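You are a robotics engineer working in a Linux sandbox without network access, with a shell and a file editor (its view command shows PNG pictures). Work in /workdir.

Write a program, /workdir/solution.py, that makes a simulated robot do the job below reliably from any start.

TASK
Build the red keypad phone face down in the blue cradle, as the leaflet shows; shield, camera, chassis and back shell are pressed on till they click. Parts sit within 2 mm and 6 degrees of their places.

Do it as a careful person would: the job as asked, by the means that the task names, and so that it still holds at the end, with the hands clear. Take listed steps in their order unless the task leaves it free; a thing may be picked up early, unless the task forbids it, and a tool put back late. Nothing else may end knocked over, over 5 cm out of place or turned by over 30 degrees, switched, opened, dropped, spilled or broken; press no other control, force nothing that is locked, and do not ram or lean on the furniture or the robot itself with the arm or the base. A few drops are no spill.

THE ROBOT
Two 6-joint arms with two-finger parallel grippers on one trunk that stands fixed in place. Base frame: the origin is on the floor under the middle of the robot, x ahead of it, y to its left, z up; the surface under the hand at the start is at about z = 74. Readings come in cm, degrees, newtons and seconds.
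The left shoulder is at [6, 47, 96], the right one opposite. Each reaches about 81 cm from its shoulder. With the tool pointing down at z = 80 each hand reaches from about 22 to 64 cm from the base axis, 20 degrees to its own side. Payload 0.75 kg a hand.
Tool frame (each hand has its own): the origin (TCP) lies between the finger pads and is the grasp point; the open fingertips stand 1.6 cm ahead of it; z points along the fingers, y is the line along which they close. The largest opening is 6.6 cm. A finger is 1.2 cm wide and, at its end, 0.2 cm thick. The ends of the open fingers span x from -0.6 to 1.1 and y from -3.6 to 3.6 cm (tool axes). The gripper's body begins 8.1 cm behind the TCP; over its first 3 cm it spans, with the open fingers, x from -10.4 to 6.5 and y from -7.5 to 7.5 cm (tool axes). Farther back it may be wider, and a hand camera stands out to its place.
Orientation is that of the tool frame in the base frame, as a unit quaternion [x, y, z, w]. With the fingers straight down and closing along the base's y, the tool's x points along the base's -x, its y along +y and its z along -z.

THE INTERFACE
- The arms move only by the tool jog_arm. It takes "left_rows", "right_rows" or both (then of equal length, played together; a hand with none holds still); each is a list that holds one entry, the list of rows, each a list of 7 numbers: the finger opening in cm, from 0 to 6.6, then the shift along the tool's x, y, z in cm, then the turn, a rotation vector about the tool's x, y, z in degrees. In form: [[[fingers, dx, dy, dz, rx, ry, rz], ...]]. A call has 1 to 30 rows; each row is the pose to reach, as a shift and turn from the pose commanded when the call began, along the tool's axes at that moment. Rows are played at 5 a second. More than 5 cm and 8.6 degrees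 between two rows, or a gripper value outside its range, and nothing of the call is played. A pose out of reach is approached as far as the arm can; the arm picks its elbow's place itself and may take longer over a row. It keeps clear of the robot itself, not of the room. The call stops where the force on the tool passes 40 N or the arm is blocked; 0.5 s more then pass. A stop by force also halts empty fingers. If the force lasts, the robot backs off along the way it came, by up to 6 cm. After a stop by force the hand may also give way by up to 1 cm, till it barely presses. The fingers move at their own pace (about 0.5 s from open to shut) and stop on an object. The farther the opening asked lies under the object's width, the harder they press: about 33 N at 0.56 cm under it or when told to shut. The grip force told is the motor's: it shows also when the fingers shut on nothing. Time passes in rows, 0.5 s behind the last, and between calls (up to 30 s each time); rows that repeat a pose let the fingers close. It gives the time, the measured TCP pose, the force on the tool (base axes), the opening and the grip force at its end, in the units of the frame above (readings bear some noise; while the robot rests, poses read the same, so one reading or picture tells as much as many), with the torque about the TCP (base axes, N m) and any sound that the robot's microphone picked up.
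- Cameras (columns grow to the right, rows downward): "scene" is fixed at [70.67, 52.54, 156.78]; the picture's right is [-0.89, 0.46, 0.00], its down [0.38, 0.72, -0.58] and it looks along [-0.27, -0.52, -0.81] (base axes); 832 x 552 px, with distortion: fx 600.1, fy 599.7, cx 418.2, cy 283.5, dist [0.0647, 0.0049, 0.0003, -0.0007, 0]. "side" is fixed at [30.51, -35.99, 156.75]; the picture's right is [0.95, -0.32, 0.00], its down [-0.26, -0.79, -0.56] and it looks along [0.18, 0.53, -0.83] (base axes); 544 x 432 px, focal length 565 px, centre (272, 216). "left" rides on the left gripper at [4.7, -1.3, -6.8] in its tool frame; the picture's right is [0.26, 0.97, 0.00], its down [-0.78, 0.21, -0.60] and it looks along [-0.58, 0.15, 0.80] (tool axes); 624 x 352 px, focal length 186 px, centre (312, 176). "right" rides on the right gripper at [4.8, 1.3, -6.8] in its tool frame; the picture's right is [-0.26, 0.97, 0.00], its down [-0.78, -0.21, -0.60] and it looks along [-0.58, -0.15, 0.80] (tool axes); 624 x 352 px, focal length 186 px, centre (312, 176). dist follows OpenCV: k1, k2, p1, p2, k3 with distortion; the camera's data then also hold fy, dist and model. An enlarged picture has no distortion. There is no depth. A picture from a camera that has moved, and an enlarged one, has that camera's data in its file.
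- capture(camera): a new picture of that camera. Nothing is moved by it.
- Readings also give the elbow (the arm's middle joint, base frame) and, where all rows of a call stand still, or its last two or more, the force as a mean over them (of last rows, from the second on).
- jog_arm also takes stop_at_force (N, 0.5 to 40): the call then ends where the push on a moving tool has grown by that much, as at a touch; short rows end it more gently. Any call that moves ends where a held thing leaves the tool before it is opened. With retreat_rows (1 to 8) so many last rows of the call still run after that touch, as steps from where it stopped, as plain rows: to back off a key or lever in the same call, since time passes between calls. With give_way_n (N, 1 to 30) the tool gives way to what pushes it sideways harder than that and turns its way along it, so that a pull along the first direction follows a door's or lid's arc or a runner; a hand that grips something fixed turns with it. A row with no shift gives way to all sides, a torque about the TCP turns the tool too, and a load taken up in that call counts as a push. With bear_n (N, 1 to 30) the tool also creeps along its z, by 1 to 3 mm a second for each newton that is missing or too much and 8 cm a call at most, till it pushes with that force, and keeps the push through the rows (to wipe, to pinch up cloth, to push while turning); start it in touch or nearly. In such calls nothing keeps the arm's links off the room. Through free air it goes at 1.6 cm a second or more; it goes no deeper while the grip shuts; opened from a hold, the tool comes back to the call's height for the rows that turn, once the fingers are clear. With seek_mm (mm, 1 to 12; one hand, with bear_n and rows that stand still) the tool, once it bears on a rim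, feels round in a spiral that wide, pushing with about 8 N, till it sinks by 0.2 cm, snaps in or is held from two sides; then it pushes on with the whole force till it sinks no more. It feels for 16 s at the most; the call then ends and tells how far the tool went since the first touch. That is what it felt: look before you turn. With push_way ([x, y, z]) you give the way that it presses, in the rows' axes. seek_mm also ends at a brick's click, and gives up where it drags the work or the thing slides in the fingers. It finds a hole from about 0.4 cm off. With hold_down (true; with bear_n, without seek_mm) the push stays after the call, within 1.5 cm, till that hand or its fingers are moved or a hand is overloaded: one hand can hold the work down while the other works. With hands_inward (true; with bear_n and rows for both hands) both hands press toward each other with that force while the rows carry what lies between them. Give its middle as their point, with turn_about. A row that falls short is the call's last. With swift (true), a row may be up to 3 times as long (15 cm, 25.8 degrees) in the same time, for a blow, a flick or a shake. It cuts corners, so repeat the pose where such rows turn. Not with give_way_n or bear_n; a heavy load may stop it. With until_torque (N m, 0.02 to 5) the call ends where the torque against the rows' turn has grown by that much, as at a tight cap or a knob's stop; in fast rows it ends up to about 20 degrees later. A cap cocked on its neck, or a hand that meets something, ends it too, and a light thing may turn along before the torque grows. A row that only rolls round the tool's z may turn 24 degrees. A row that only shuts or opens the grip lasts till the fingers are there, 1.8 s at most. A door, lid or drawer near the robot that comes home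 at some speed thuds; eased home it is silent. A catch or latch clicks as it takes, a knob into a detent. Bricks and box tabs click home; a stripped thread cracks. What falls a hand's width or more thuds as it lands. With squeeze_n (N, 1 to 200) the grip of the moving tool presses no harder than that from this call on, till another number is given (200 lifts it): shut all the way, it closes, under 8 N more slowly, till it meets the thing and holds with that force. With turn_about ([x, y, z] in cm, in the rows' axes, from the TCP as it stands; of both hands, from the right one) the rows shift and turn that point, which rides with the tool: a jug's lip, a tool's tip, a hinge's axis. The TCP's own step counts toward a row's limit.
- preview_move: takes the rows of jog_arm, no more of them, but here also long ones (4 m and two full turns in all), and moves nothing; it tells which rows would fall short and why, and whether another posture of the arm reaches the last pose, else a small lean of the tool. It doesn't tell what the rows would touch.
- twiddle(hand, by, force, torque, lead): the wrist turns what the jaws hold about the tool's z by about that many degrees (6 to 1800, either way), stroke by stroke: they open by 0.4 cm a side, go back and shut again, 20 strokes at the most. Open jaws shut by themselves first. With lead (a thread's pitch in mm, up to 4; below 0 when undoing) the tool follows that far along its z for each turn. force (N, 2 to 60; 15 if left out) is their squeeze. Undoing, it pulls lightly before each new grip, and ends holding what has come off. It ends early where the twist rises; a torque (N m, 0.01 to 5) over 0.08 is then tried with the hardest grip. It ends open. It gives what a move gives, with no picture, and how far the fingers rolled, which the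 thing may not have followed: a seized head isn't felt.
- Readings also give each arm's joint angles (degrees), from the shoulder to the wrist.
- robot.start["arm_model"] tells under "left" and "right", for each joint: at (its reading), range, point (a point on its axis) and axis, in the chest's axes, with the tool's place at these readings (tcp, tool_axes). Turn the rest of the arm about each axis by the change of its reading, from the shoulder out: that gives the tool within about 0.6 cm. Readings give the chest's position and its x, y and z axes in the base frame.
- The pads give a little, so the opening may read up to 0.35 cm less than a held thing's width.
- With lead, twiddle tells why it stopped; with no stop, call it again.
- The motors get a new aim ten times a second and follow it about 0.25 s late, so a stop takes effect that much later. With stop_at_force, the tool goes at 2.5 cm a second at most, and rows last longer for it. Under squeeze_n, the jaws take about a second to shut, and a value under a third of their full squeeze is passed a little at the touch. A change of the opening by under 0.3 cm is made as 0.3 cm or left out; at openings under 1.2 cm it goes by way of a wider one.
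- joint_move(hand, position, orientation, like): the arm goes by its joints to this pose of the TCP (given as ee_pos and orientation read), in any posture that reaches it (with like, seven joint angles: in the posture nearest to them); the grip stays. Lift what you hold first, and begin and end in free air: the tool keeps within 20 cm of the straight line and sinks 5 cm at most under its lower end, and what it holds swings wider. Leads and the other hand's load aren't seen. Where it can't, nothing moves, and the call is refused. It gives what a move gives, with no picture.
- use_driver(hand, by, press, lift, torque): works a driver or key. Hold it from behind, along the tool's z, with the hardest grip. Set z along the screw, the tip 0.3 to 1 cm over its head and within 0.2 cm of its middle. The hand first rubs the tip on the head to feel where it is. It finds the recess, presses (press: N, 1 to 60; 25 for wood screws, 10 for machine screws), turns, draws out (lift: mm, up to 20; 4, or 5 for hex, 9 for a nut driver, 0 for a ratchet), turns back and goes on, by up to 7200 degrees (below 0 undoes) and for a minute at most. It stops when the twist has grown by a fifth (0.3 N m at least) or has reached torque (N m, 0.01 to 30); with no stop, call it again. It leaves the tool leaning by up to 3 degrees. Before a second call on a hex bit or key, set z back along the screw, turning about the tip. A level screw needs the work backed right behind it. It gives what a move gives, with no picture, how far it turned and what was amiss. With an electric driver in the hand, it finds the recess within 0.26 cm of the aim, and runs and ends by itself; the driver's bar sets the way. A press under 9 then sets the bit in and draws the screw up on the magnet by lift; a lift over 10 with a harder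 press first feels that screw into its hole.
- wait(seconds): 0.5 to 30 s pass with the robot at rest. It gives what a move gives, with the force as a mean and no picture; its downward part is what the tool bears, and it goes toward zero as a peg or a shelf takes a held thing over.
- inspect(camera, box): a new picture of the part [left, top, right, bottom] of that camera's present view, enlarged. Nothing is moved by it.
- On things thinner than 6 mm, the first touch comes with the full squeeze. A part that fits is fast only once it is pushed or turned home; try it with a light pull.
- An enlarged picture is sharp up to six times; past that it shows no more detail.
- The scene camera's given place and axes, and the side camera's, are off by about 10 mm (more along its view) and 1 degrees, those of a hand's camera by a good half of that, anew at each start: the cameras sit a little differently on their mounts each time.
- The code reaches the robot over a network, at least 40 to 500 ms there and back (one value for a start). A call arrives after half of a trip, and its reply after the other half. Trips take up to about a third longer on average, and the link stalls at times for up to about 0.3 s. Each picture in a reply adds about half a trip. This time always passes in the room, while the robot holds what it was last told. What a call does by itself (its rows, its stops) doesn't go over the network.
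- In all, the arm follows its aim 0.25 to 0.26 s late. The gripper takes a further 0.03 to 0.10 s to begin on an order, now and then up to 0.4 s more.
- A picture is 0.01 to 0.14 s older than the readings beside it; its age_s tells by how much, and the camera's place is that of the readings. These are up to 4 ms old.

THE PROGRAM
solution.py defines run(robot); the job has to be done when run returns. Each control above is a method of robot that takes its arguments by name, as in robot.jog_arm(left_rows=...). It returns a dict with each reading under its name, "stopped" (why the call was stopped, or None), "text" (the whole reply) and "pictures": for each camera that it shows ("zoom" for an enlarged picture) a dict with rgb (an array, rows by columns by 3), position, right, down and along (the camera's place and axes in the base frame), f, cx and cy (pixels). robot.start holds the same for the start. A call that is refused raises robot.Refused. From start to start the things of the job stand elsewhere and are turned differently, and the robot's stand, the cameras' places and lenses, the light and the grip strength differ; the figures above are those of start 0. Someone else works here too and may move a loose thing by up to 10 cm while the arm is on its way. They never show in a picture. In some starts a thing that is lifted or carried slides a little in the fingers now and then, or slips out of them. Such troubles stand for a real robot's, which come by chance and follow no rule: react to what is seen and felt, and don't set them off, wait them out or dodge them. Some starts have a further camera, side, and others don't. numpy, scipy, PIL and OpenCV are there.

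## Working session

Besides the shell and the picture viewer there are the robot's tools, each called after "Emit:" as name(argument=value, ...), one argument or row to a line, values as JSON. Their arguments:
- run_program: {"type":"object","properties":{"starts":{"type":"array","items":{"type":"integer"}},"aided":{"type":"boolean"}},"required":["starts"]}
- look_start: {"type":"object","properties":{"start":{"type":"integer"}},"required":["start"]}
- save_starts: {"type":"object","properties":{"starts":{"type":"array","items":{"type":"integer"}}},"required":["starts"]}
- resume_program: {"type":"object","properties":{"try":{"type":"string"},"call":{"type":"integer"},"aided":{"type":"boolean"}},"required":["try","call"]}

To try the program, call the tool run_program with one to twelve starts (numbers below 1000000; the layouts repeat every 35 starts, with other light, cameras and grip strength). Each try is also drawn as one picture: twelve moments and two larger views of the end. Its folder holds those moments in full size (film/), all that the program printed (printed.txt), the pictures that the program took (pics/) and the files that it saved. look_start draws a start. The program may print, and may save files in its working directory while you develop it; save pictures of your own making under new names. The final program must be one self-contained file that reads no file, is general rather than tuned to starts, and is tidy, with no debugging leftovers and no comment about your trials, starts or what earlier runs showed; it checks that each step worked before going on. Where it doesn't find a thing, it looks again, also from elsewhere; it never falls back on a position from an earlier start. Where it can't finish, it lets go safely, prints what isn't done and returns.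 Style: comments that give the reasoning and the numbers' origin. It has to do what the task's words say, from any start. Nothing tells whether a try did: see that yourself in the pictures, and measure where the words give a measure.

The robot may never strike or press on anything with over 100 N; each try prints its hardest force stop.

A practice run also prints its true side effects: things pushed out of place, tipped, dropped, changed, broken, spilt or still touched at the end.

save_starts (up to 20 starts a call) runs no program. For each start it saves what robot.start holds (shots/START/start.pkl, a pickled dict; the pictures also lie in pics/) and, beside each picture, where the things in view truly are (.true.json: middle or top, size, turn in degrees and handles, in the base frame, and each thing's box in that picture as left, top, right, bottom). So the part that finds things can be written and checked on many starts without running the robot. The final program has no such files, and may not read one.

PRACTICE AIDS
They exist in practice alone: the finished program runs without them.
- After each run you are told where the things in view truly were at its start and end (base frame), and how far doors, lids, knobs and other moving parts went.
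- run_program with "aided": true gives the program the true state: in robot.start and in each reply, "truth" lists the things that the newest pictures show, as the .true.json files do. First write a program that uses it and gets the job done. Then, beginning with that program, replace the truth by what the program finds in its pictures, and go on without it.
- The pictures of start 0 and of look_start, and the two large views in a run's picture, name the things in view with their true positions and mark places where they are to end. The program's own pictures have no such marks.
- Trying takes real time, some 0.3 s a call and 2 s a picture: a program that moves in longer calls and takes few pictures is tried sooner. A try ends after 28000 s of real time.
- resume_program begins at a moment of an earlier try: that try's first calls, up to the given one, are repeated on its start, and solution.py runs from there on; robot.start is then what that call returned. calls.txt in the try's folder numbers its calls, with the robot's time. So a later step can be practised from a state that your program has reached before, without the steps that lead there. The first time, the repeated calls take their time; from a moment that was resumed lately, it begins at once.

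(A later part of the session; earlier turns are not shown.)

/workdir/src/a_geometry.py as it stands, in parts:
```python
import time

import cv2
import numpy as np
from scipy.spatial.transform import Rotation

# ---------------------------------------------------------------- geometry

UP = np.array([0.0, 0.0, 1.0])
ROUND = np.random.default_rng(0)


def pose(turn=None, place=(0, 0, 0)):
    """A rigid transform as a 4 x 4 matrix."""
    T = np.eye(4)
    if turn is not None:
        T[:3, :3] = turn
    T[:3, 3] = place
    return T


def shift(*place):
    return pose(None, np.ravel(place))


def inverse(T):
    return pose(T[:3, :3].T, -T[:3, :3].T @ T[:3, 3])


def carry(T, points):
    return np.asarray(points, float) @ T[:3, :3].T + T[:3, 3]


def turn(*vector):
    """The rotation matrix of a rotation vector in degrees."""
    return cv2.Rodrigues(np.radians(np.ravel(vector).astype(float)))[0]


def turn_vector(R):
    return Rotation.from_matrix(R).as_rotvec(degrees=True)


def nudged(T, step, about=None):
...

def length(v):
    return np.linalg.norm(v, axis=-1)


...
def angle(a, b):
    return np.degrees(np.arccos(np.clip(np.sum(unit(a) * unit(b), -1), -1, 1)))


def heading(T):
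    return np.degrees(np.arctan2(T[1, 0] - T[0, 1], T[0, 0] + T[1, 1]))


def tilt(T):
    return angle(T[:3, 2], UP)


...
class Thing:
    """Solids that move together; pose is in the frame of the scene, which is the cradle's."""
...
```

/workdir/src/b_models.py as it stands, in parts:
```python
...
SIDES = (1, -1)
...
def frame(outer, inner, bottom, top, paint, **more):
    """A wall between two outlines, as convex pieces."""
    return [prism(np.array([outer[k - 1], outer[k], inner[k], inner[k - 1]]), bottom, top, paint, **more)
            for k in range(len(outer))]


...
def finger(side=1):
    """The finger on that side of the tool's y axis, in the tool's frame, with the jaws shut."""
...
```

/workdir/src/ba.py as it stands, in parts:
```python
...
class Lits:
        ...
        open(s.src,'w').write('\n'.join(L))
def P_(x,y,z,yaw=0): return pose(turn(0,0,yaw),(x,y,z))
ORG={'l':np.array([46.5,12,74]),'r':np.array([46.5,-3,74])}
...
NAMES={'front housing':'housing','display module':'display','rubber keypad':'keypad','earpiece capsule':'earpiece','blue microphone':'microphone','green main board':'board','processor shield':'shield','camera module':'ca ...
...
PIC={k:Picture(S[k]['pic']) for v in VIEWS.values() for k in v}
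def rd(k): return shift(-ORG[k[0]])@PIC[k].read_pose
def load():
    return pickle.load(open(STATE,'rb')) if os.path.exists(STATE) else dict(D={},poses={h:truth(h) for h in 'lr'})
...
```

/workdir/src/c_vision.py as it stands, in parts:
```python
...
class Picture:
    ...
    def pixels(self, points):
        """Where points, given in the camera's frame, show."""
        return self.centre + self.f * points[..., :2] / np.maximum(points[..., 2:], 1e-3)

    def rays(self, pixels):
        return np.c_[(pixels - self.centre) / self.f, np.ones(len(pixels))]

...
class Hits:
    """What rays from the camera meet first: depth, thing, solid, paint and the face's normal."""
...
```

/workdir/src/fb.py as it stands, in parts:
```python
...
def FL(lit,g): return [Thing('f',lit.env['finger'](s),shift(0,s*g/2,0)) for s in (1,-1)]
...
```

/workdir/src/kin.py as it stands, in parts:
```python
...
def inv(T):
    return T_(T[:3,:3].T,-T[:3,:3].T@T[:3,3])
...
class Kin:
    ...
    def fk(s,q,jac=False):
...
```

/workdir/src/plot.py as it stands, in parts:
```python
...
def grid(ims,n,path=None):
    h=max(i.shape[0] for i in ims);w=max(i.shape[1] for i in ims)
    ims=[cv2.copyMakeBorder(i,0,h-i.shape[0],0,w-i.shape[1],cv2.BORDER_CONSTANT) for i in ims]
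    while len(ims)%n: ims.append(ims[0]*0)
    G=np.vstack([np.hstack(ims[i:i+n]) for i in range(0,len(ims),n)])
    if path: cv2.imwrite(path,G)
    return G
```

View /workdir/v/a.png

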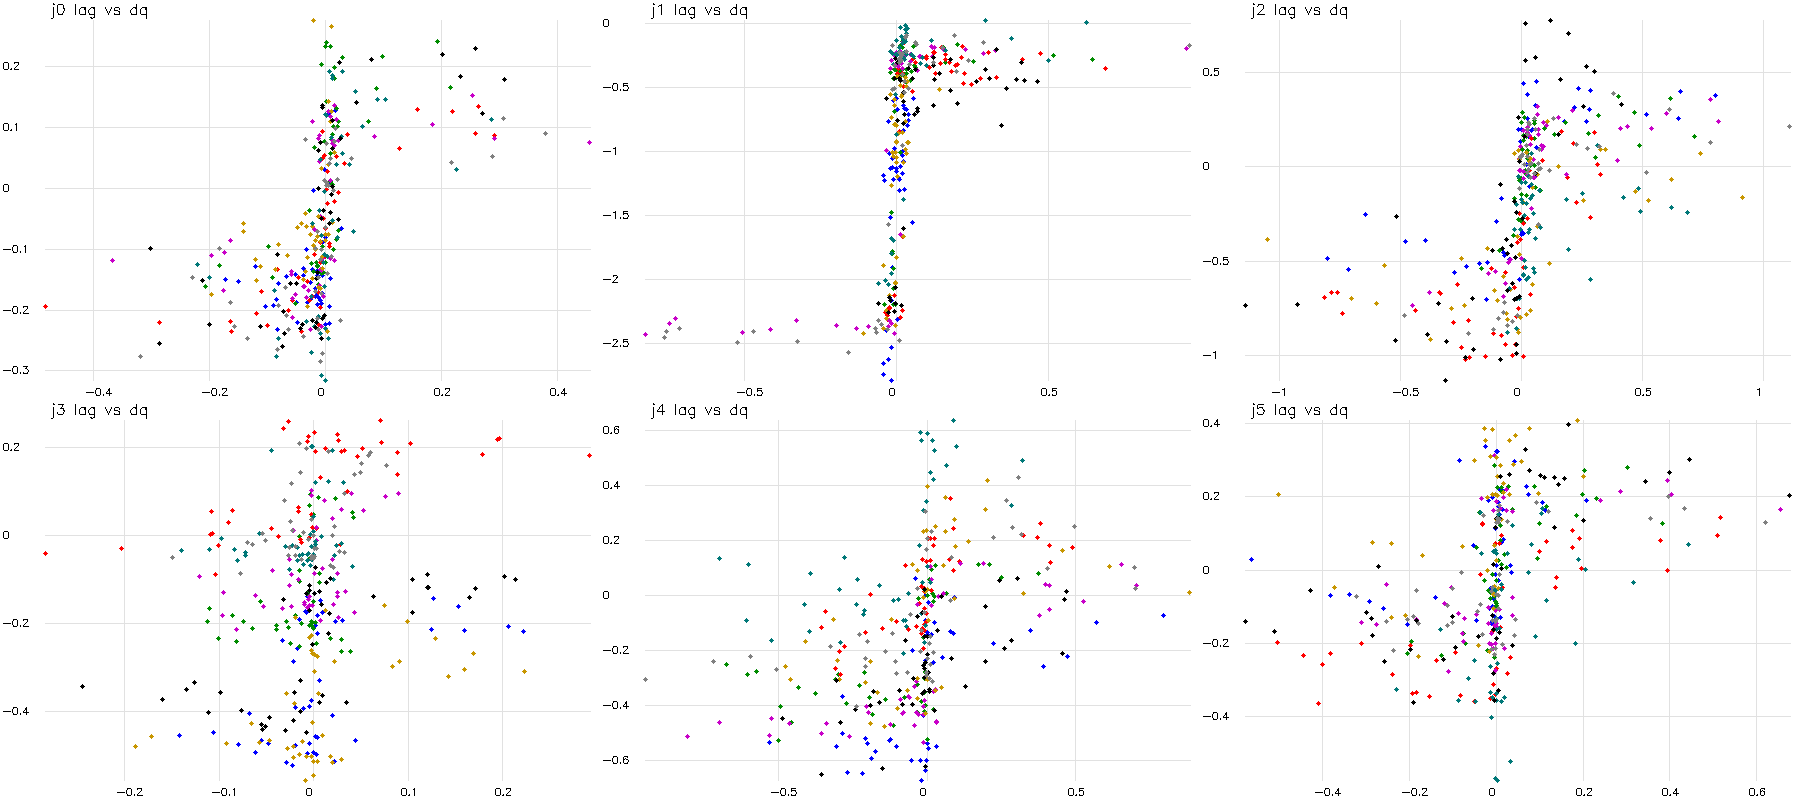

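```bash
cd /workdir
cd src; python3 - <<'E'
import pickle,numpy as np,json
am,log=pickle.load(open('/workdir/runs/013_start0/log.pkl','rb'))
for e in log[5:7]: print({k:v for k,v in e['r'].items() if k!='text'})
print(log[5]['r']['text'])
for s in range(0,35,3):
    st=pickle.load(open(f'/workdir/shots/{s}/start.pkl','rb'))
    print(s,st['chest position'],st['arm_model']['left']['point'][1],st['left_ee_pos'],st['right_ee_pos'],st['left_joint angles'],st['right_joint angles'],list(st['pictures']))
print({k:v for k,v in st['pictures']['left'].items() if k!='rgb'})
# stiffness from force readings
from kin import *
K=Kin({'arm_model':am},'left')
for k in (0,1):
  L=[e for e in log if e.get('tag',(0,0))[:2]==('left',k)]
  tau=[];lag=[]
  for e in L:
    J=K.fk(e['q'],True)[1]; w=np.r_[np.array(e['r']['left_ft_force']),e['r']['left_torque']]
    Jm=J.copy(); Jm[:3]*=180/np.pi/100
    tau.append(Jm.T@w); lag.append(e['qc']-e['q'])
  tau=np.array(tau);lag=np.array(lag)
  for j in range(6):
    p=np.polyfit(lag[:,j],tau[:,j],1); print(k,j,p,np.corrcoef(lag[:,j],tau[:,j])[0,1].round(2))
E
```

```text
{'stopped': None, 't': 10.5, 'left_ee_pos': [49.82, 5.27, 85.17], 'left_orientation': [0.972, -0.001, 0.234, -0.004], 'left_ft_force': [0.6, -1.7, 1.0], 'left_torque': [0.05, 0.06, 0.07], 'left_finger_gap': 6.59, 'left_grasp_force': 0.1, 'left_joint angles': [50.4, 46.6, 0.0, 61.4, -25.3, 56.8, -118.7], 'left_elbow': [22.52, 27.11, 112.3], 'right_ee_pos': [25.0, -41.97, 101.61], 'right_orientation': [0.001, 1.0, -0.002, -0.008], 'right_ft_force': [1.5, 0.6, 1.3], 'right_torque': [-0.03, 0.08, -0.03], 'right_finger_gap': 6.59, 'right_grasp_force': 0.0, 'right_joint angles': [14.8, -29.9, 0.0, 126.4, 0.0, 84.5, 14.9], 'right_elbow': [-3.5, -49.5, 125.0], "left joints allow a turn about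 the tool's z of": [50.0, -290.0], 'chest position': [-0.01, -0.01, 96.01], 'chest axes': [[1.0, 0.0, 0.0], [0.0, 1.0, 0.0], [0.0, 0.0, 1.0]]}
{'stopped': None, 't': 11.4, 'left_ee_pos': [49.86, 5.36, 85.02], 'left_orientation': [0.972, -0.001, 0.234, -0.005], 'left_ft_force': [0.3, -2.3, 1.1], 'left_torque': [0.07, 0.07, 0.06], 'left_finger_gap': 6.59, 'left_grasp_force': 0.1, 'left_joint angles': [50.3, 46.7, 0.0, 61.7, -25.3, 56.6, -118.6], 'left_elbow': [22.6, 27.1, 112.31], 'right_ee_pos': [25.0, -41.97, 101.6], 'right_orientation': [0.002, 1.0, -0.002, -0.008], 'right_ft_force': [2.7, 1.0, 1.0], 'right_torque': [-0.01, 0.05, -0.01], 'right_finger_gap': 6.59, 'right_grasp_force': 0.2, 'right_joint angles': [14.8, -29.9, 0.0, 126.4, 0.0, 84.5, 14.9], 'right_elbow': [-3.5, -49.5, 125.0], "left joints allow a turn about the tool's z of": [50.0, -290.0], 'chest position': [-0.01, -0.01, 96.01], 'chest axes': [[1.0, 0.0, 0.0], [0.0, 1.0, 0.0], [0.0, 0.0, 1.0]]}
t: 10.5
left_ee_pos: [49.82, 5.27, 85.17]
left_orientation: [0.972, -0.001, 0.234, -0.004]
left_ft_force: [0.6, -1.7, 1.0]
left_torque: [0.05, 0.06, 0.07]
left_finger_gap: 6.59
left_grasp_force: 0.1
left_joint angles: [50.4, 46.6, 0.0, 61.4, -25.3, 56.8, -118.7]
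left_elbow: [22.52, 27.11, 112.3]
right_ee_pos: [25.0, -41.97, 101.61]
right_orientation: [0.001, 1.0, -0.002, -0.008]
right_ft_force: [1.5, 0.6, 1.3]
right_torque: [-0.03, 0.08, -0.03]
right_finger_gap: 6.59
right_grasp_force: 0.0
right_joint angles: [14.8, -29.9, 0.0, 126.4, 0.0, 84.5, 14.9]
right_elbow: [-3.5, -49.5, 125.0]
left joints allow a turn about the tool's z of: [50.0, -290.0]
chest position: [-0.01, -0.01, 96.01]
chest axes: [[1.0, 0.0, 0.0], [0.0, 1.0, 0.0], [0.0, 0.0, 1.0]]
0 [-0.01, -0.01, 96.01] [6.0, 47.0, 0.0] [40.44, 35.97, 99.82] [34.89, -5.91, 98.79] [17.8, 2.0, 0.0, 99.5, 0.0, 79.1, 17.6] [54.9, 30.9, 0.0, 59.0, 0.0, 90.9, 54.8] ['scene', 'right', 'left', 'side']
3 [-0.01, 0.0, 95.99] [6.0, 47.0, 0.0] [37.74, 18.08, 98.55] [26.39, -12.02, 108.36] [42.4, 15.2, 0.0, 84.2, -0.1, 81.4, 42.3] [59.8, 9.7, 0.0, 73.1, 0.1, 97.8, 59.6] ['scene', 'right', 'left', 'side']
6 [-0.01, 0.0, 96.0] [6.0, 47.0, 0.0] [32.08, 15.05, 106.2] [42.86, -75.13, 94.59] [50.8, 10.8, 0.0, 75.7, 0.0, 94.1, 50.7] [-37.3, 23.5, 0.0, 79.2, -0.2, 78.3, -37.3] ['scene', 'right', 'left', 'side']
9 [0.0, -0.01, 95.99] [6.0, 47.0, 0.0] [34.13, 24.21, 104.51] [34.07, -9.68, 102.12] [39.0, 0.9, 0.0, 91.8, 0.1, 88.0, 38.9] [53.1, 22.5, 0.0, 66.3, 0.0, 92.0, 53.0] ['scene', 'right', 'left', 'side']
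12 [-0.0, 0.0, 96.01] [6.0, 47.0, 0.0] [38.37, 26.51, 98.11] [34.7, -6.89, 99.67] [32.4, 6.5, 0.0, 97.1, -0.1, 77.0, 32.3] [54.4, 28.6, 0.0, 61.1, 0.0, 91.1, 54.3] ['scene', 'right', 'left', 'side']
15 [0.0, -0.01, 95.99] [6.0, 47.0, 0.0] [43.71, 26.61, 97.89] [28.66, -4.62, 105.47] [28.4, 15.2, 0.0, 85.4, -0.1, 80.1, 28.3] [61.9, 26.8, 0.0, 52.9, 0.0, 101.1, 61.8] ['scene', 'right', 'left', 'side']
18 [0.0, 0.0, 96.02] [6.0, 47.0, 0.0] [31.64, 15.93, 104.04] [38.81, -15.41, 98.22] [50.5, 8.9, 0.0, 82.5, 0.0, 89.3, 50.4] [43.9, 20.4, 0.0, 76.9, 0.1, 83.4, 43.7] ['scene', 'right', 'left', 'side']
21 [-0.01, 0.01, 96.02] [6.0, 47.0, 0.0] [33.09, 25.62, 105.89] [34.79, -6.42, 101.95] [38.3, -2.3, 0.0, 93.0, 0.0, 90.0, 38.2] [54.6, 30.1, 0.0, 54.2, 0.0, 96.5, 54.6] ['scene', 'right', 'left', 'side']
24 [-0.0, 0.02, 95.99] [6.0, 47.0, 0.0] [42.76, 32.86, 98.81] [28.11, -7.05, 105.88] [21.0, 8.3, 0.0, 93.3, 0.1, 79.1, 20.8] [61.0, 20.6, 0.0, 62.1, 0.0, 98.0, 61.0] ['scene', 'right', 'left', 'side']
27 [-0.0, -0.0, 96.0] [6.0, 47.0, 0.0] [36.7, 25.52, 103.03] [28.2, -6.57, 105.83] [35.0, 3.5, 0.0, 91.4, 0.0, 85.8, 34.9] [61.1, 21.8, 0.0, 60.3, 0.2, 98.6, 60.9] ['scene', 'right', 'left', 'side']
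30 [0.0, -0.02, 95.99] [6.0, 47.0, 0.0] [33.11, 12.51, 104.68] [33.66, -11.01, 103.83] [51.8, 16.3, 0.0, 70.8, 0.2, 93.6, 51.7] [52.4, 19.7, 0.0, 67.4, 0.1, 93.7, 52.3] ['scene', 'right', 'left', 'side']
33 [0.0, 0.01, 96.0] [6.0, 47.0, 0.0] [32.03, 15.12, 102.28] [42.78, -75.27, 94.89] [50.8, 10.8, 0.0, 83.3, 0.0, 86.7, 50.6] [-37.5, 23.3, 0.0, 78.9, 0.0, 78.6, -37.5] ['scene', 'right', 'left', 'side']
{'position': array([ 27.31,  13.83, 108.98]), 'right': array([-0.2549,  0.9668,  0.0118]), 'down': array([0.7804, 0.1986, 0.5929]), 'along': array([ 0.5709,  0.1604, -0.8053]), 'f': 186.1, 'cx': 312.0, 'cy': 176.0, 'age_s': 0.052}
0 0 [-2.138 -0.177] -0.43
0 1 [-0.288 -0.416] -0.27
0 2 [-2.609 -0.077] -0.89
0 3 [0.437 0.181] 0.51
0 4 [0.966 0.378] 0.32
0 5 [ 0.061 -0.005] 0.39
1 0 [-0.398 -0.072] -0.29
1 1 [-0.466 -0.708] -0.66
1 2 [-2.504 -0.239] -0.84
1 3 [ 0.102 -0.025] 0.16
1 4 [-0.743 -0.212] -0.37
1 5 [ 0.012 -0.002] 0.08
```

```bash
cd /workdir/src; python3 - <<'E'
from fb import *
print([k for k in S if k[0]=='f'])
lit=Lits(); C=pickle.load(open('/workdir/data/mounts.pkl','rb'))
print(list(C)[:4])
ims=[]
for k,s in S.items():
    if k.startswith('f:left') and s['pic']['f']<200:
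        p=Picture(s['pic']); c=C.get('left',C.get((0,'left')))
        u,v=np.meshgrid(np.arange(624),np.arange(352)); H=Hits(FL(lit,s['g']),c,p.rays(np.c_[u.ravel(),v.ravel()]))
        m=(H.solid+1).reshape(352,624).astype(np.uint8)
        im=(255*(p.rgb[...,::-1]/255.)**0.5).astype(np.uint8); im[cv2.morphologyEx(m,cv2.MORPH_GRADIENT,np.ones((2,2)))>0]=(0,255,0)
        ims.append(cv2.putText(im,k,(4,14),0,.5,(0,255,255)))
grid(ims[:6],2,'/workdir/v/a.png')
E
```

```text
['f:left_6.6_full', 'f:left_6.6_zoom', 'f:left_5_full', 'f:left_5_zoom', 'f:left_3.5_full', 'f:left_3.5_zoom', 'f:left_2_full', 'f:left_2_zoom', 'f:left_1_full', 'f:left_1_zoom', 'f:left_0_full', 'f:left_0_zoom', 'f:right_6.6_full', 'f:right_6.6_zoom', 'f:right_5_full', 'f:right_5_zoom', 'f:right_3.5_full', 'f:right_3.5_zoom', 'f:right_2_full', 'f:right_2_zoom', 'f:right_1_full', 'f:right_1_zoom', 'f:right_0_full', 'f:right_0_zoom', 'f:y0_0', 'f:y0_1', 'f:y1.5_0', 'f:y1.5_1', 'f:x0_0', 'f:x0_1', 'f:x1.5_0', 'f:x1.5_1', 'f:d0_0', 'f:d0_1', 'f:d1.5_0', 'f:d1.5_1']
['left', 'right', (0, 'left'), (0, 'right')]
```

View /workdir/v/a.png

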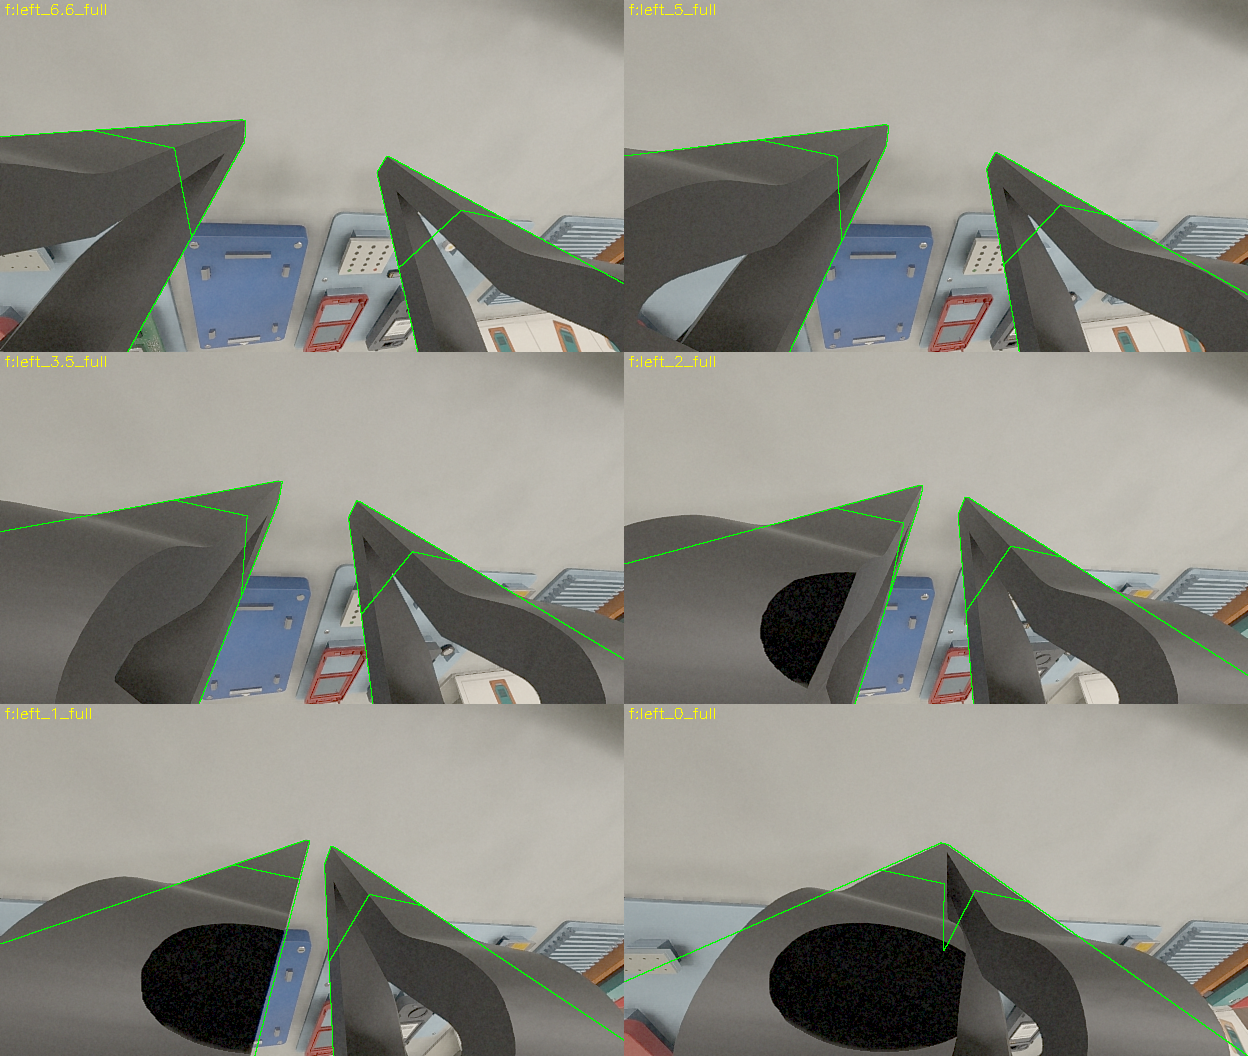

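```bash
cd /workdir/src; cp a_geometry.py /workdir/data/a_geometry_old.py; python3 - <<'E'
s=open('a_geometry.py').read()
a=s.index('import time'); b=s.index('def length(v)')
new='''import cv2
import numpy as np
from scipy.spatial.transform import Rotation

# ---------------------------------------------------------------- geometry
# Lengths are in cm and angles in degrees. Poses are 4 x 4 matrices; most helpers also take stacks of them.

UP = np.array([0.0, 0.0, 1.0])
DICE = np.random.default_rng(0)


class Trouble(Exception):
    """A step can't be done; the text says why."""


def pose(axes=np.eye(3), place=(0, 0, 0)):
    T = np.zeros(np.broadcast_shapes(np.shape(axes)[:-2], np.shape(place)[:-1]) + (4, 4))
    T[..., :3, :3], T[..., :3, 3], T[..., 3, 3] = axes, place, 1
    return T


def vector(x, y, z):
    return np.stack(np.broadcast_arrays(x, y, z), -1).astype(float)


def shift(x, y, z):
    return pose(place=vector(x, y, z))


def spin(axis, degrees):
    """A turn about the x, y or z axis (0, 1, 2)."""
    T = pose(place=np.zeros(np.shape(degrees) + (3,)))
    i, j = (axis + 1) % 3, (axis + 2) % 3
    T[..., i, i] = T[..., j, j] = np.cos(np.radians(degrees))
    T[..., j, i] = np.sin(np.radians(degrees))
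    T[..., i, j] = -T[..., j, i]
    return T


def inverse(T):
    back = np.swapaxes(T[..., :3, :3], -1, -2)
    return pose(back, -np.einsum("...ij,...j->...i", back, T[..., :3, 3]))


def carry(T, points):
    """One point, or all of a list of points, taken through each pose."""
    points = np.asarray(points, float)
    moved = points @ np.swapaxes(T[..., :3, :3], -1, -2)
    return moved + (T[..., :3, 3] if points.ndim == 1 else T[..., None, :3, 3])


def turn(vectors):
    """The rotation matrices of rotation vectors."""
    vectors = np.asarray(vectors, float)
    return Rotation.from_rotvec(vectors.reshape(-1, 3), degrees=True).as_matrix().reshape(vectors.shape + (3,))


def turn_vector(R):
    return Rotation.from_matrix(R.reshape(-1, 3, 3)).as_rotvec(degrees=True).reshape(R.shape[:-1])


def nudged(T, step, about=None):
    """T shifted by step[:3] and turned by step[3:] about a point (its origin if none), in outer axes."""
    step = np.asarray(step, float)
    about = T[..., :3, 3] if about is None else about
    R = turn(step[..., 3:])
    return pose(R @ T[..., :3, :3], about + np.einsum("...ij,...j->...i", R, T[..., :3, 3] - about) + step[..., :3])


def difference(T, base):
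    """The step that nudges base into T."""
    turning = turn_vector(T[..., :3, :3] @ np.swapaxes(base[..., :3, :3], -1, -2))
    return np.concatenate([T[..., :3, 3] - base[..., :3, 3], turning], -1)


def spread(*deviations):
    """The covariance of independent errors."""
    return np.diag(np.square(np.hstack(deviations).astype(float)))


def lattice(*axes):
    """All combinations of the values, one to a row."""
    return np.stack(np.meshgrid(*axes, indexing="ij"), -1).reshape(-1, len(axes))


def climb(score, middle, covariance, rounds=6, draws=300):
    """Find a high point of score by drawing candidates and narrowing down on the best tenth each round."""
    for _ in range(rounds):
        trials = DICE.multivariate_normal(middle, covariance, draws, method="eigh")
        trials[0] = middle
        values = score(trials)
        best = np.argsort(-values)[:draws // 10]
        middle = trials[best[:draws // 30]].mean(0)
        covariance = 0.1 * covariance + np.cov(trials[best].T)
    return trials[best[0]], values[best[0]]


'''
s=new+s[b:]
s=s.replace('''    return np.degrees(np.arctan2(T[1, 0] - T[0, 1], T[0, 0] + T[1, 1]))''','''    return np.degrees(np.arctan2(T[..., 1, 0] - T[..., 0, 1], T[..., 0, 0] + T[..., 1, 1]))''').replace("angle(T[:3, 2], UP)","angle(T[..., :3, 2], UP)")
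open('a_geometry.py','w').write(s)
import re
for f in ('ba.py','fb.py','boot.py'):
    t=open(f).read()
    t=t.replace('turn(0,0,yaw)','turn([0,0,yaw])').replace('shift(-ORG[k[0]])','shift(*-ORG[k[0]])').replace('ROUND.','DICE.')
    open(f,'w').write(t)
E
cat > d_arm.py <<'E'
from a_geometry import *
from c_vision import *

# --------------------------------------------------------------------- arm

MOVING = [0, 1, 3, 4, 5, 6]  # the third of the seven joints is locked
# Friction: a joint stands still while its command minus its angle lies in a band, and creeps toward the band's
# middle meanwhile. Middle and half width in degrees, creep time in seconds; from logs of small moves in free air.
BAND_MIDDLE = np.array([0.0, -1.38, -0.3, -0.05, -0.03, 0.0])
BAND_HALF = np.array([0.19, 1.13, 0.5, 0.13, 0.28, 0.22])
CREEP_TIME = np.array([9.0, 36.0, 8.0, 40.0, 11.0, 15.0])
OPEN = 6.6
TIP = np.array([0.3, 0.0, 1.6])  # between the fingertips, in the tool's frame


class Linkage:
    """Kinematics of one arm in the base frame: waist, shoulder, elbow and a three-axis wrist."""

    def __init__(self, start, hand):
        model = start["arm_model"][hand]
        points = np.array(model["point"])
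        self.shoulder = points[1] + start["chest position"]
        upper = points[3] - points[1]
        self.upper, self.fore, self.hand = length(upper), length(points[5] - points[3]), length(model["tcp"] - points[5])
        # The upper arm is cranked: it leans forward by this much at a reading of zero.
        forward = np.cross(model["axis"][1], UP)
        self.crank = np.degrees(np.arctan2(upper @ forward, upper[2])) - model["at"][1]
        mirror = np.sign(model["axis"][0][2])
        self.signs = np.array([mirror, 1, 1, mirror, 1, mirror])
        self.limits = np.array(model["range"])[MOVING]

    def forward(self, joints):
        a = np.moveaxis(joints * self.signs, -1, 0)
        return (pose(place=self.shoulder) @ spin(2, a[0]) @ spin(1, a[1] + self.crank) @ shift(0, 0, self.upper)
                @ spin(1, a[2] - self.crank) @ shift(0, 0, self.fore)
                @ spin(2, a[3]) @ spin(1, a[4]) @ shift(0, 0, self.hand) @ spin(2, a[5]))

    def backward(self, T):
        """Joint angles with the elbow up and the wrist bent down; a pose out of reach gives a straight arm."""
        wrist = T[..., :3, 3] - self.hand * T[..., :3, 2] - self.shoulder
        waist = np.degrees(np.arctan2(wrist[..., 1], wrist[..., 0]))
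        bend = np.arccos(np.clip((length(wrist) ** 2 - self.upper ** 2 - self.fore ** 2) / (2 * self.upper * self.fore), -1, 1))
        lean = angle(wrist, UP) - np.degrees(np.arctan2(self.fore * np.sin(bend), self.upper + self.fore * np.cos(bend)))
        bend = np.degrees(bend)
        M = inverse(spin(2, waist) @ spin(1, lean + bend)) @ T
        wrist_angles = np.degrees([np.arctan2(M[..., 1, 2], M[..., 0, 2]), np.arccos(np.clip(M[..., 2, 2], -1, 1)),
                                   np.arctan2(M[..., 2, 1], -M[..., 2, 0])])
        return np.stack([waist, lean - self.crank, bend + self.crank, *wrist_angles], -1) * self.signs

    def room(self, joints):
        """Degrees left before a joint's limit, a nearly straight elbow or a nearly straight wrist."""
        to_limit = np.minimum(joints - self.limits[:, 0], self.limits[:, 1] - joints).min(-1)
        return np.minimum(to_limit, np.minimum((joints[..., 2] - self.crank - 18) / 2, joints[..., 4] - 15))


class Arm:
    """One arm: where its tool truly is in the scene, learnt from its camera, and how to bring it somewhere."""

    # Errors to be learnt: the scene's pose in the base frame, joint zeros, sag of the joints under their load,
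    # and a fixed error of the tool's frame. Their usual sizes come from fits to many views.
    DOUBT = np.r_[10, 10, 1, 0.7, 0.7, 8, np.full(6, 3.0), np.full(3, 0.7), np.full(3, 0.1), np.full(3, 0.4)]
    UNEXPLAINED = np.r_[np.full(3, 0.03), np.full(3, 0.08)]

    def __init__(self, robot, hand):
        self.robot, self.hand, self.linkage = robot, hand, Linkage(robot.start, hand)
        self.side = np.sign(self.linkage.shoulder[1])
        self.take(robot.start)
        self.command, self.opening = self.linkage.forward(self.joints), OPEN
        self.read_mount = inverse(self.command) @ Picture(robot.start["pictures"][hand]).read_pose
        self.mount = self.read_mount
        self.band = BAND_MIDDLE.copy()
        self.base, self.errors, self.error_spread = np.eye(4), np.zeros(len(self.DOUBT)), spread(self.DOUBT)
        self.fixes, self.leftover = [], np.zeros(6)
        self.fingers = [Thing("finger", finger(side)) for side in SIDES]
        self.held = None

    # ---- where the tool is

    def take(self, reply):
        self.reply = reply
        read = pose(Rotation.from_quat(reply[self.hand + "_orientation"]).as_matrix(), reply[self.hand + "_ee_pos"])
        self.joints, self.gap = self.linkage.backward(read), reply[self.hand + "_finger_gap"]

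    def _sagged(self, joints, errors):
        """True joint angles: the zeros are off, and shoulder, elbow and wrist yield with their level lever."""
        linkage, true = self.linkage, joints + errors[..., 6:12]
        upper = np.sin(np.radians(joints[..., 1] + linkage.crank))
        fore = np.sin(np.radians(joints[..., 1] + joints[..., 2]))
        hand = np.sin(np.radians(joints[..., 1] + joints[..., 2] + joints[..., 4] * np.cos(np.radians(joints[..., 3]))))
        true[..., [1, 2, 4]] += errors[..., 12:15] * vector(upper + fore + 0.3 * hand, fore + 0.3 * hand, hand)
        return true

    def _ends(self, errors):
        return inverse(nudged(self.base, errors[..., :6])), nudged(np.eye(4), errors[..., 15:])

    def _model(self, joints, errors):
        before, after = self._ends(errors)
        return before @ self.linkage.forward(self._sagged(joints, errors)) @ after

    def _sensitivity(self, joints):
        """The modelled tool poses and their derivatives by the errors."""
        tools = self._model(joints[..., None, :], self.errors + 1e-3 * np.eye(len(self.errors) + 1, len(self.errors), -1))
        return tools[..., 0, :, :], np.swapaxes(difference(tools[..., 1:, :, :], tools[..., :1, :, :]), -1, -2) / 1e-3

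    def _nearness(self, joints):
        """What the model left unexplained at the last fix still holds close to that posture."""
        return np.exp(-length(joints - self.fixes[-1][0]) / 25) if self.fixes else np.zeros(np.shape(joints)[:-1])

    def tool_at(self, joints):
        return nudged(self._model(joints, self.errors), self._nearness(joints)[..., None] * self.leftover)

    def joints_for(self, tools):
        before, after = self._ends(self.errors)
        true = self.linkage.backward(inverse(before) @ tools @ inverse(after))
        true = self.linkage.backward(
            inverse(before) @ nudged(tools, -self._nearness(true - self.errors[6:12])[..., None] * self.leftover) @ inverse(after))
        joints = true
        for _ in range(3):
            joints = joints + true - self._sagged(joints, self.errors)
        return joints

    def room(self, tools):
        """Degrees that the joints have to spare at these tool poses; negative where they are out of reach."""
        joints = self.joints_for(tools)
        true_bend = self._sagged(joints, self.errors)[..., 2] - self.linkage.crank
        return np.minimum(self.linkage.room(joints), (true_bend - 18) / 2)

    @property
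    def tool(self):
        return self.tool_at(self.joints)

    def tool_spread(self):
        slopes = self._sensitivity(self.joints)[1]
        return slopes @ self.error_spread @ slopes.T + spread(self.UNEXPLAINED * (2.5 - self._nearness(self.joints)))

    def learn(self, tool):
        """Note where the tool was seen to be, and fit the errors to all such fixes."""
        # Fixes from nearly the same posture share their error, so the newest stands for them all.
        self.fixes = [fix for fix in self.fixes if length(fix[0] - self.joints) > 6] + [(self.joints, tool)]
        joints, seen = map(np.array, zip(*self.fixes))
        for _ in range(3):
            tools, slopes = self._sensitivity(joints)
            misses = difference(seen, tools) / self.UNEXPLAINED
            weights = 1 / np.sqrt(1 + np.mean(misses ** 2, 1) / 100)[:, None]
            rows = (slopes * (weights / self.UNEXPLAINED)[..., None]).reshape(-1, len(self.errors))
            self.error_spread = np.linalg.inv(rows.T @ rows + spread(1 / self.DOUBT))
            self.errors = self.errors + self.error_spread @ (rows.T @ (misses * weights).ravel() - self.errors / self.DOUBT ** 2)
        self.leftover = difference(tool, self._model(self.joints, self.errors))

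    # ---- pictures

    def picture(self, point=None, across=None):
        """A new picture: the whole view, or an enlargement that is so many cm high at a point of the tool's frame."""
        if point is None:
            shot = self.robot.capture(camera=self.hand)["pictures"][self.hand]
        else:
            whole = Picture(self.robot.start["pictures"][self.hand])
            seen = carry(inverse(self.mount), point)
            half = whole.size / 2 * np.clip(across * whole.f / seen[2] / whole.size[1], 1 / 6, 1)
            middle = np.clip(whole.pixels(seen), half, whole.size - half)
            box = np.rint(np.r_[middle - half, middle + half]).astype(int).tolist()
            shot = self.robot.inspect(camera=self.hand, box=box)["pictures"]["zoom"]
        picture = Picture(shot)
        picture.joints = self.joints = self.linkage.backward(picture.read_pose @ inverse(self.read_mount))
        return picture

    def riders(self, tool):
        """The fingers and what they hold, posed for this pose of the tool."""
        for thing, side in zip(self.fingers, SIDES):
            thing.pose = tool @ shift(0, side * self.gap / 2, 0)
        if self.held:
            self.held.pose = tool @ self.held.grip
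        return self.fingers + [self.held] * bool(self.held)

    # ---- moving

    def jog(self, commands, **options):
        """Play poses of the base frame as rows. False if the call was stopped."""
        for first in range(0, len(commands), 30):
            batch = commands[first:first + 30]
            rows = difference(inverse(self.command) @ batch, np.eye(4))
            rows = np.c_[np.full(len(rows), self.opening), rows].tolist()
            self.take(self.robot.jog_arm(**{self.hand + "_rows": [rows]}, **options))
            # After a stop the robot commands the pose that it has got to.
            self.command = self.linkage.forward(self.joints) if self.reply["stopped"] else batch[-1]
            if self.reply["stopped"]:
                return False
        return True

    def jump(self, tool):
        """A move by the joints, high in free air, to a pose of the base frame."""
        self.take(self.robot.joint_move(
            hand=self.hand, position=tool[:3, 3].tolist(), orientation=Rotation.from_matrix(tool[:3, :3]).as_quat().tolist(),
            like=np.insert(self.linkage.backward(tool), 2, 0).tolist()))
        self.command, self.band = tool, BAND_MIDDLE.copy()

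    def grip(self, opening, rows=1, **options):
        self.opening = float(np.clip(opening, 0, OPEN))
        return self.jog(np.array([self.command] * rows), **options)

    def _note_bands(self, before):
        """A joint that has just moved stands at an edge of its band, which tells where the band now lies."""
        lag, moved = self.linkage.backward(self.command) - self.joints, self.joints - before
        sliding = np.abs(moved) > 0.15
        # In the half second before the reading, the joint has crept a little way into the band.
        self.band += 0.6 * sliding * (lag - np.sign(moved) * BAND_HALF * np.exp(-0.5 / CREEP_TIME) - self.band)
        self.band = np.clip(self.band, lag - BAND_HALF, lag + BAND_HALF)

    def follow(self, path, pace=2.5, **options):
        """Go through joint angles, at pace cm a row. Each command leads by the band, so all joints set off together."""
        path = np.vstack([self.joints, path])
        steps = np.abs(difference(self.linkage.forward(path[1:]), self.linkage.forward(path[:-1])))
        cost = np.r_[0, np.cumsum(np.maximum(length(steps[:, :3]) / pace, length(steps[:, 3:]) / 6) + 1e-6)]
        # The first rows take up the bands, and the last ones slow down.
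        marks = np.r_[0, 0, np.arange(0.4, cost[-1] - 0.5), max(cost[-1] - 0.25, cost[-1] * 0.7), cost[-1]]
        rows = np.array([np.interp(marks, cost, joint) for joint in path.T]).T
        ways = np.diff(rows[1:], axis=0)
        leads = np.clip(ways[np.clip(np.arange(len(rows)) - 2, 0, None)] / 0.03, -1, 1)
        commands = rows + self.band + leads * BAND_HALF
        commands[0] = (commands[1] + self.linkage.backward(self.command)) / 2
        poses = [self.command]
        for goal in self.linkage.forward(commands):
            step = difference(goal, poses[-1])
            pieces = int(max(length(step[:3]) / 4.5, length(step[3:]) / 8)) + 1
            poses += list(nudged(poses[-1], np.outer(np.arange(1, pieces + 1) / pieces, step)))
        done = self.jog(np.array(poses[1:]), **options)
        if done:
            self._note_bands(rows[max(len(rows) - 3, 0)])
        return done

    def straight(self, tool, pace=0.8, **options):
        """A straight move of the tool to a pose of the scene."""
        start = self.tool
        return self.follow(self.joints_for(nudged(start, np.outer(np.linspace(0.1, 1, 10), difference(tool, start)))), pace, **options)

    def edge(self, point, goal, touching=False):
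        """A fine move that brings a point of the tool's frame to a goal. The command is only shifted, since the robot
        plays turns with an error of about 0.3 degrees; the shift allows for the joints that will stick."""
        before, commanded = self.joints, self.linkage.backward(self.command)
        probes = 0.01 * np.eye(6)
        tools = self.tool_at(np.vstack([before, before + probes]))
        here = carry(tools, point)
        point_slopes, turn_slopes = (here[1:] - here[0]) / 0.01, difference(tools[1:], tools[0])[:, 3:] / 0.01
        command_slopes = (self.linkage.backward(nudged(self.command, probes[:3])) - commanded) / 0.01
        # The bands are known only roughly: prefer a shift that does well for several guesses of them.
        middles = self.band + BAND_HALF * 0.15 * np.vstack([np.eye(6), -np.eye(6)])[:, None]

        def merit(shifts):
            free = commanded + shifts @ command_slopes - middles - before
            moved = free - np.clip(free, -BAND_HALF, BAND_HALF) * np.exp(-0.8 / CREEP_TIME)
            miss = (here[0] + moved @ point_slopes - goal) * [1, 1, 0.6]
            return -np.mean(length(miss) ** 2 + (0.04 * length(moved @ turn_slopes)) ** 2, 0) - (0.01 * length(shifts)) ** 2

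        way = self.base[:3, :3] @ (goal - here[0])
        step = max((climb(merit, way, spread([size] * 3), 9) for size in (0.1, 0.3, 1.0)), key=lambda found: found[1])[0]
        pieces = int(length(step) / 0.25) + 1
        done = self.jog(nudged(self.command, np.outer(np.arange(1, pieces + 1) / pieces, np.r_[step, 0, 0, 0])))
        if done and not touching:
            self._note_bands(before)
        return done
E
python3 - <<'E'
import pickle
from d_arm import *
np.set_printoptions(precision=3,suppress=True,linewidth=200)
class R: pass
R.start=pickle.load(open('/workdir/shots/0/start.pkl','rb'))
am,log=pickle.load(open('/workdir/runs/013_start0/log.pkl','rb'))
for h in ('left','right'):
    A=Arm(R,h); k=A.linkage; print(k.upper,k.fore,k.hand,k.crank,k.shoulder)
    e=[]
    for x in log:
        A.take(x['r']); e.append(A.joints-np.array(x['r'][h+'_joint angles'])[MOVING])
    print(np.mean(e,0),np.std(e,0))
    A.errors=DICE.normal(0,1,21)*A.DOUBT
    q=np.array([[50,46,61,-25,56,-118.],[30,20,90,10,70,20]])
    print(A.joints_for(A.tool_at(q))-q, A.room(A.tool_at(q)))
E
```

```text
30.587706680952728 29.994356135779945 19.98099346879429 11.236028145242074 [ 5.99 46.99 96.01]
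[-0.041  0.021 -0.007  0.031 -0.028 -0.015] [0.049 0.049 0.062 0.059 0.086 0.075]
[[-0.  0.  0.  0.  0. -0.]
 [-0.  0.  0. -0.  0.  0.]] [14.744 29.254]
30.584450297495952 30.00445800210362 19.97188774252449 11.217615454751446 [  5.99 -47.01  96.01]
[-0.013  0.033 -0.033  0.002  0.001  0.036] [0.038 0.049 0.067 0.073 0.067 0.089]
[[ 0. -0. -0. -0. -0.  0.]
 [ 0.  0.  0.  0.  0.  0.]] [15.891 30.391]
```

```bash
cd /workdir/src; python3 - <<'E'
import json,glob,collections,numpy as np
from ba import NAMES
D=collections.defaultdict(list)
for s in range(35):
    T={}
    for f in glob.glob(f'/workdir/shots/{s}/pics/*.true.json'):
        for t in json.load(open(f))['things']: T[t['name']]=t
    h=np.array(T['front housing']['centre'][:2]); o=np.array([min((46.5,51.5),key=lambda v:abs(v+6.5-h[0])),min((12,7,2,-3),key=lambda v:abs(v+10-h[1]))])
    for n,t in T.items():
        if n not in NAMES: D[n].append([*(np.array(t['centre'][:2])-o),t['foot_top_z'][1]-74,*t['size']])
for n,v in D.items(): print(n,len(v),np.min(v,0),np.max(v,0))
E
python3 - <<'E'
import cv2
ims=[cv2.resize(cv2.imread(f'/workdir/shots/{s}/pics/'+[f for f in __import__('os').listdir(f'/workdir/shots/{s}/pics') if f.endswith('scene.png')][0]),None,fx=.6,fy=.6) for s in (3,5,6,21,26,32)]
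import sys; sys.path.insert(0,'/workdir/src')
from plot import grid
grid(ims,3,'/workdir/v/a.png')
E
```

```text
stage clip 25 [ -6.2 -43.5   3.1   1.3   3.6   2.5] [ -6.2 -38.    3.1   1.3   3.6   2.5]
microscope column 18 [ 10.5 -36.8  18.2   3.    2.   17.8] [ 10.5 -36.8  18.2   3.    2.   17.8]
teal back cover 8 [-2.7 53.5  2.8  5.8 12.6  1. ] [-2.7 53.5  2.8  5.8 12.6  1. ]
smartphone frame 5 [-2.7 53.5  2.5  5.8 12.6  1.1] [-2.7 53.5  2.5  5.8 12.6  1.1]
microscope base 3 [  2. -68.   5.  17.  23.   5.] [  2. -68.   5.  17.  23.   5.]
objective lens 3 [ 12.5 -82.8   5.6   5.8   5.8   5.2] [ 12.5 -82.8   5.6   5.8   5.8   5.2]
keypad phone leaflet 1 [29.2  9.5 26.5 42.  19.3 26.5] [29.2  9.5 26.5 42.  19.3 26.5]
```

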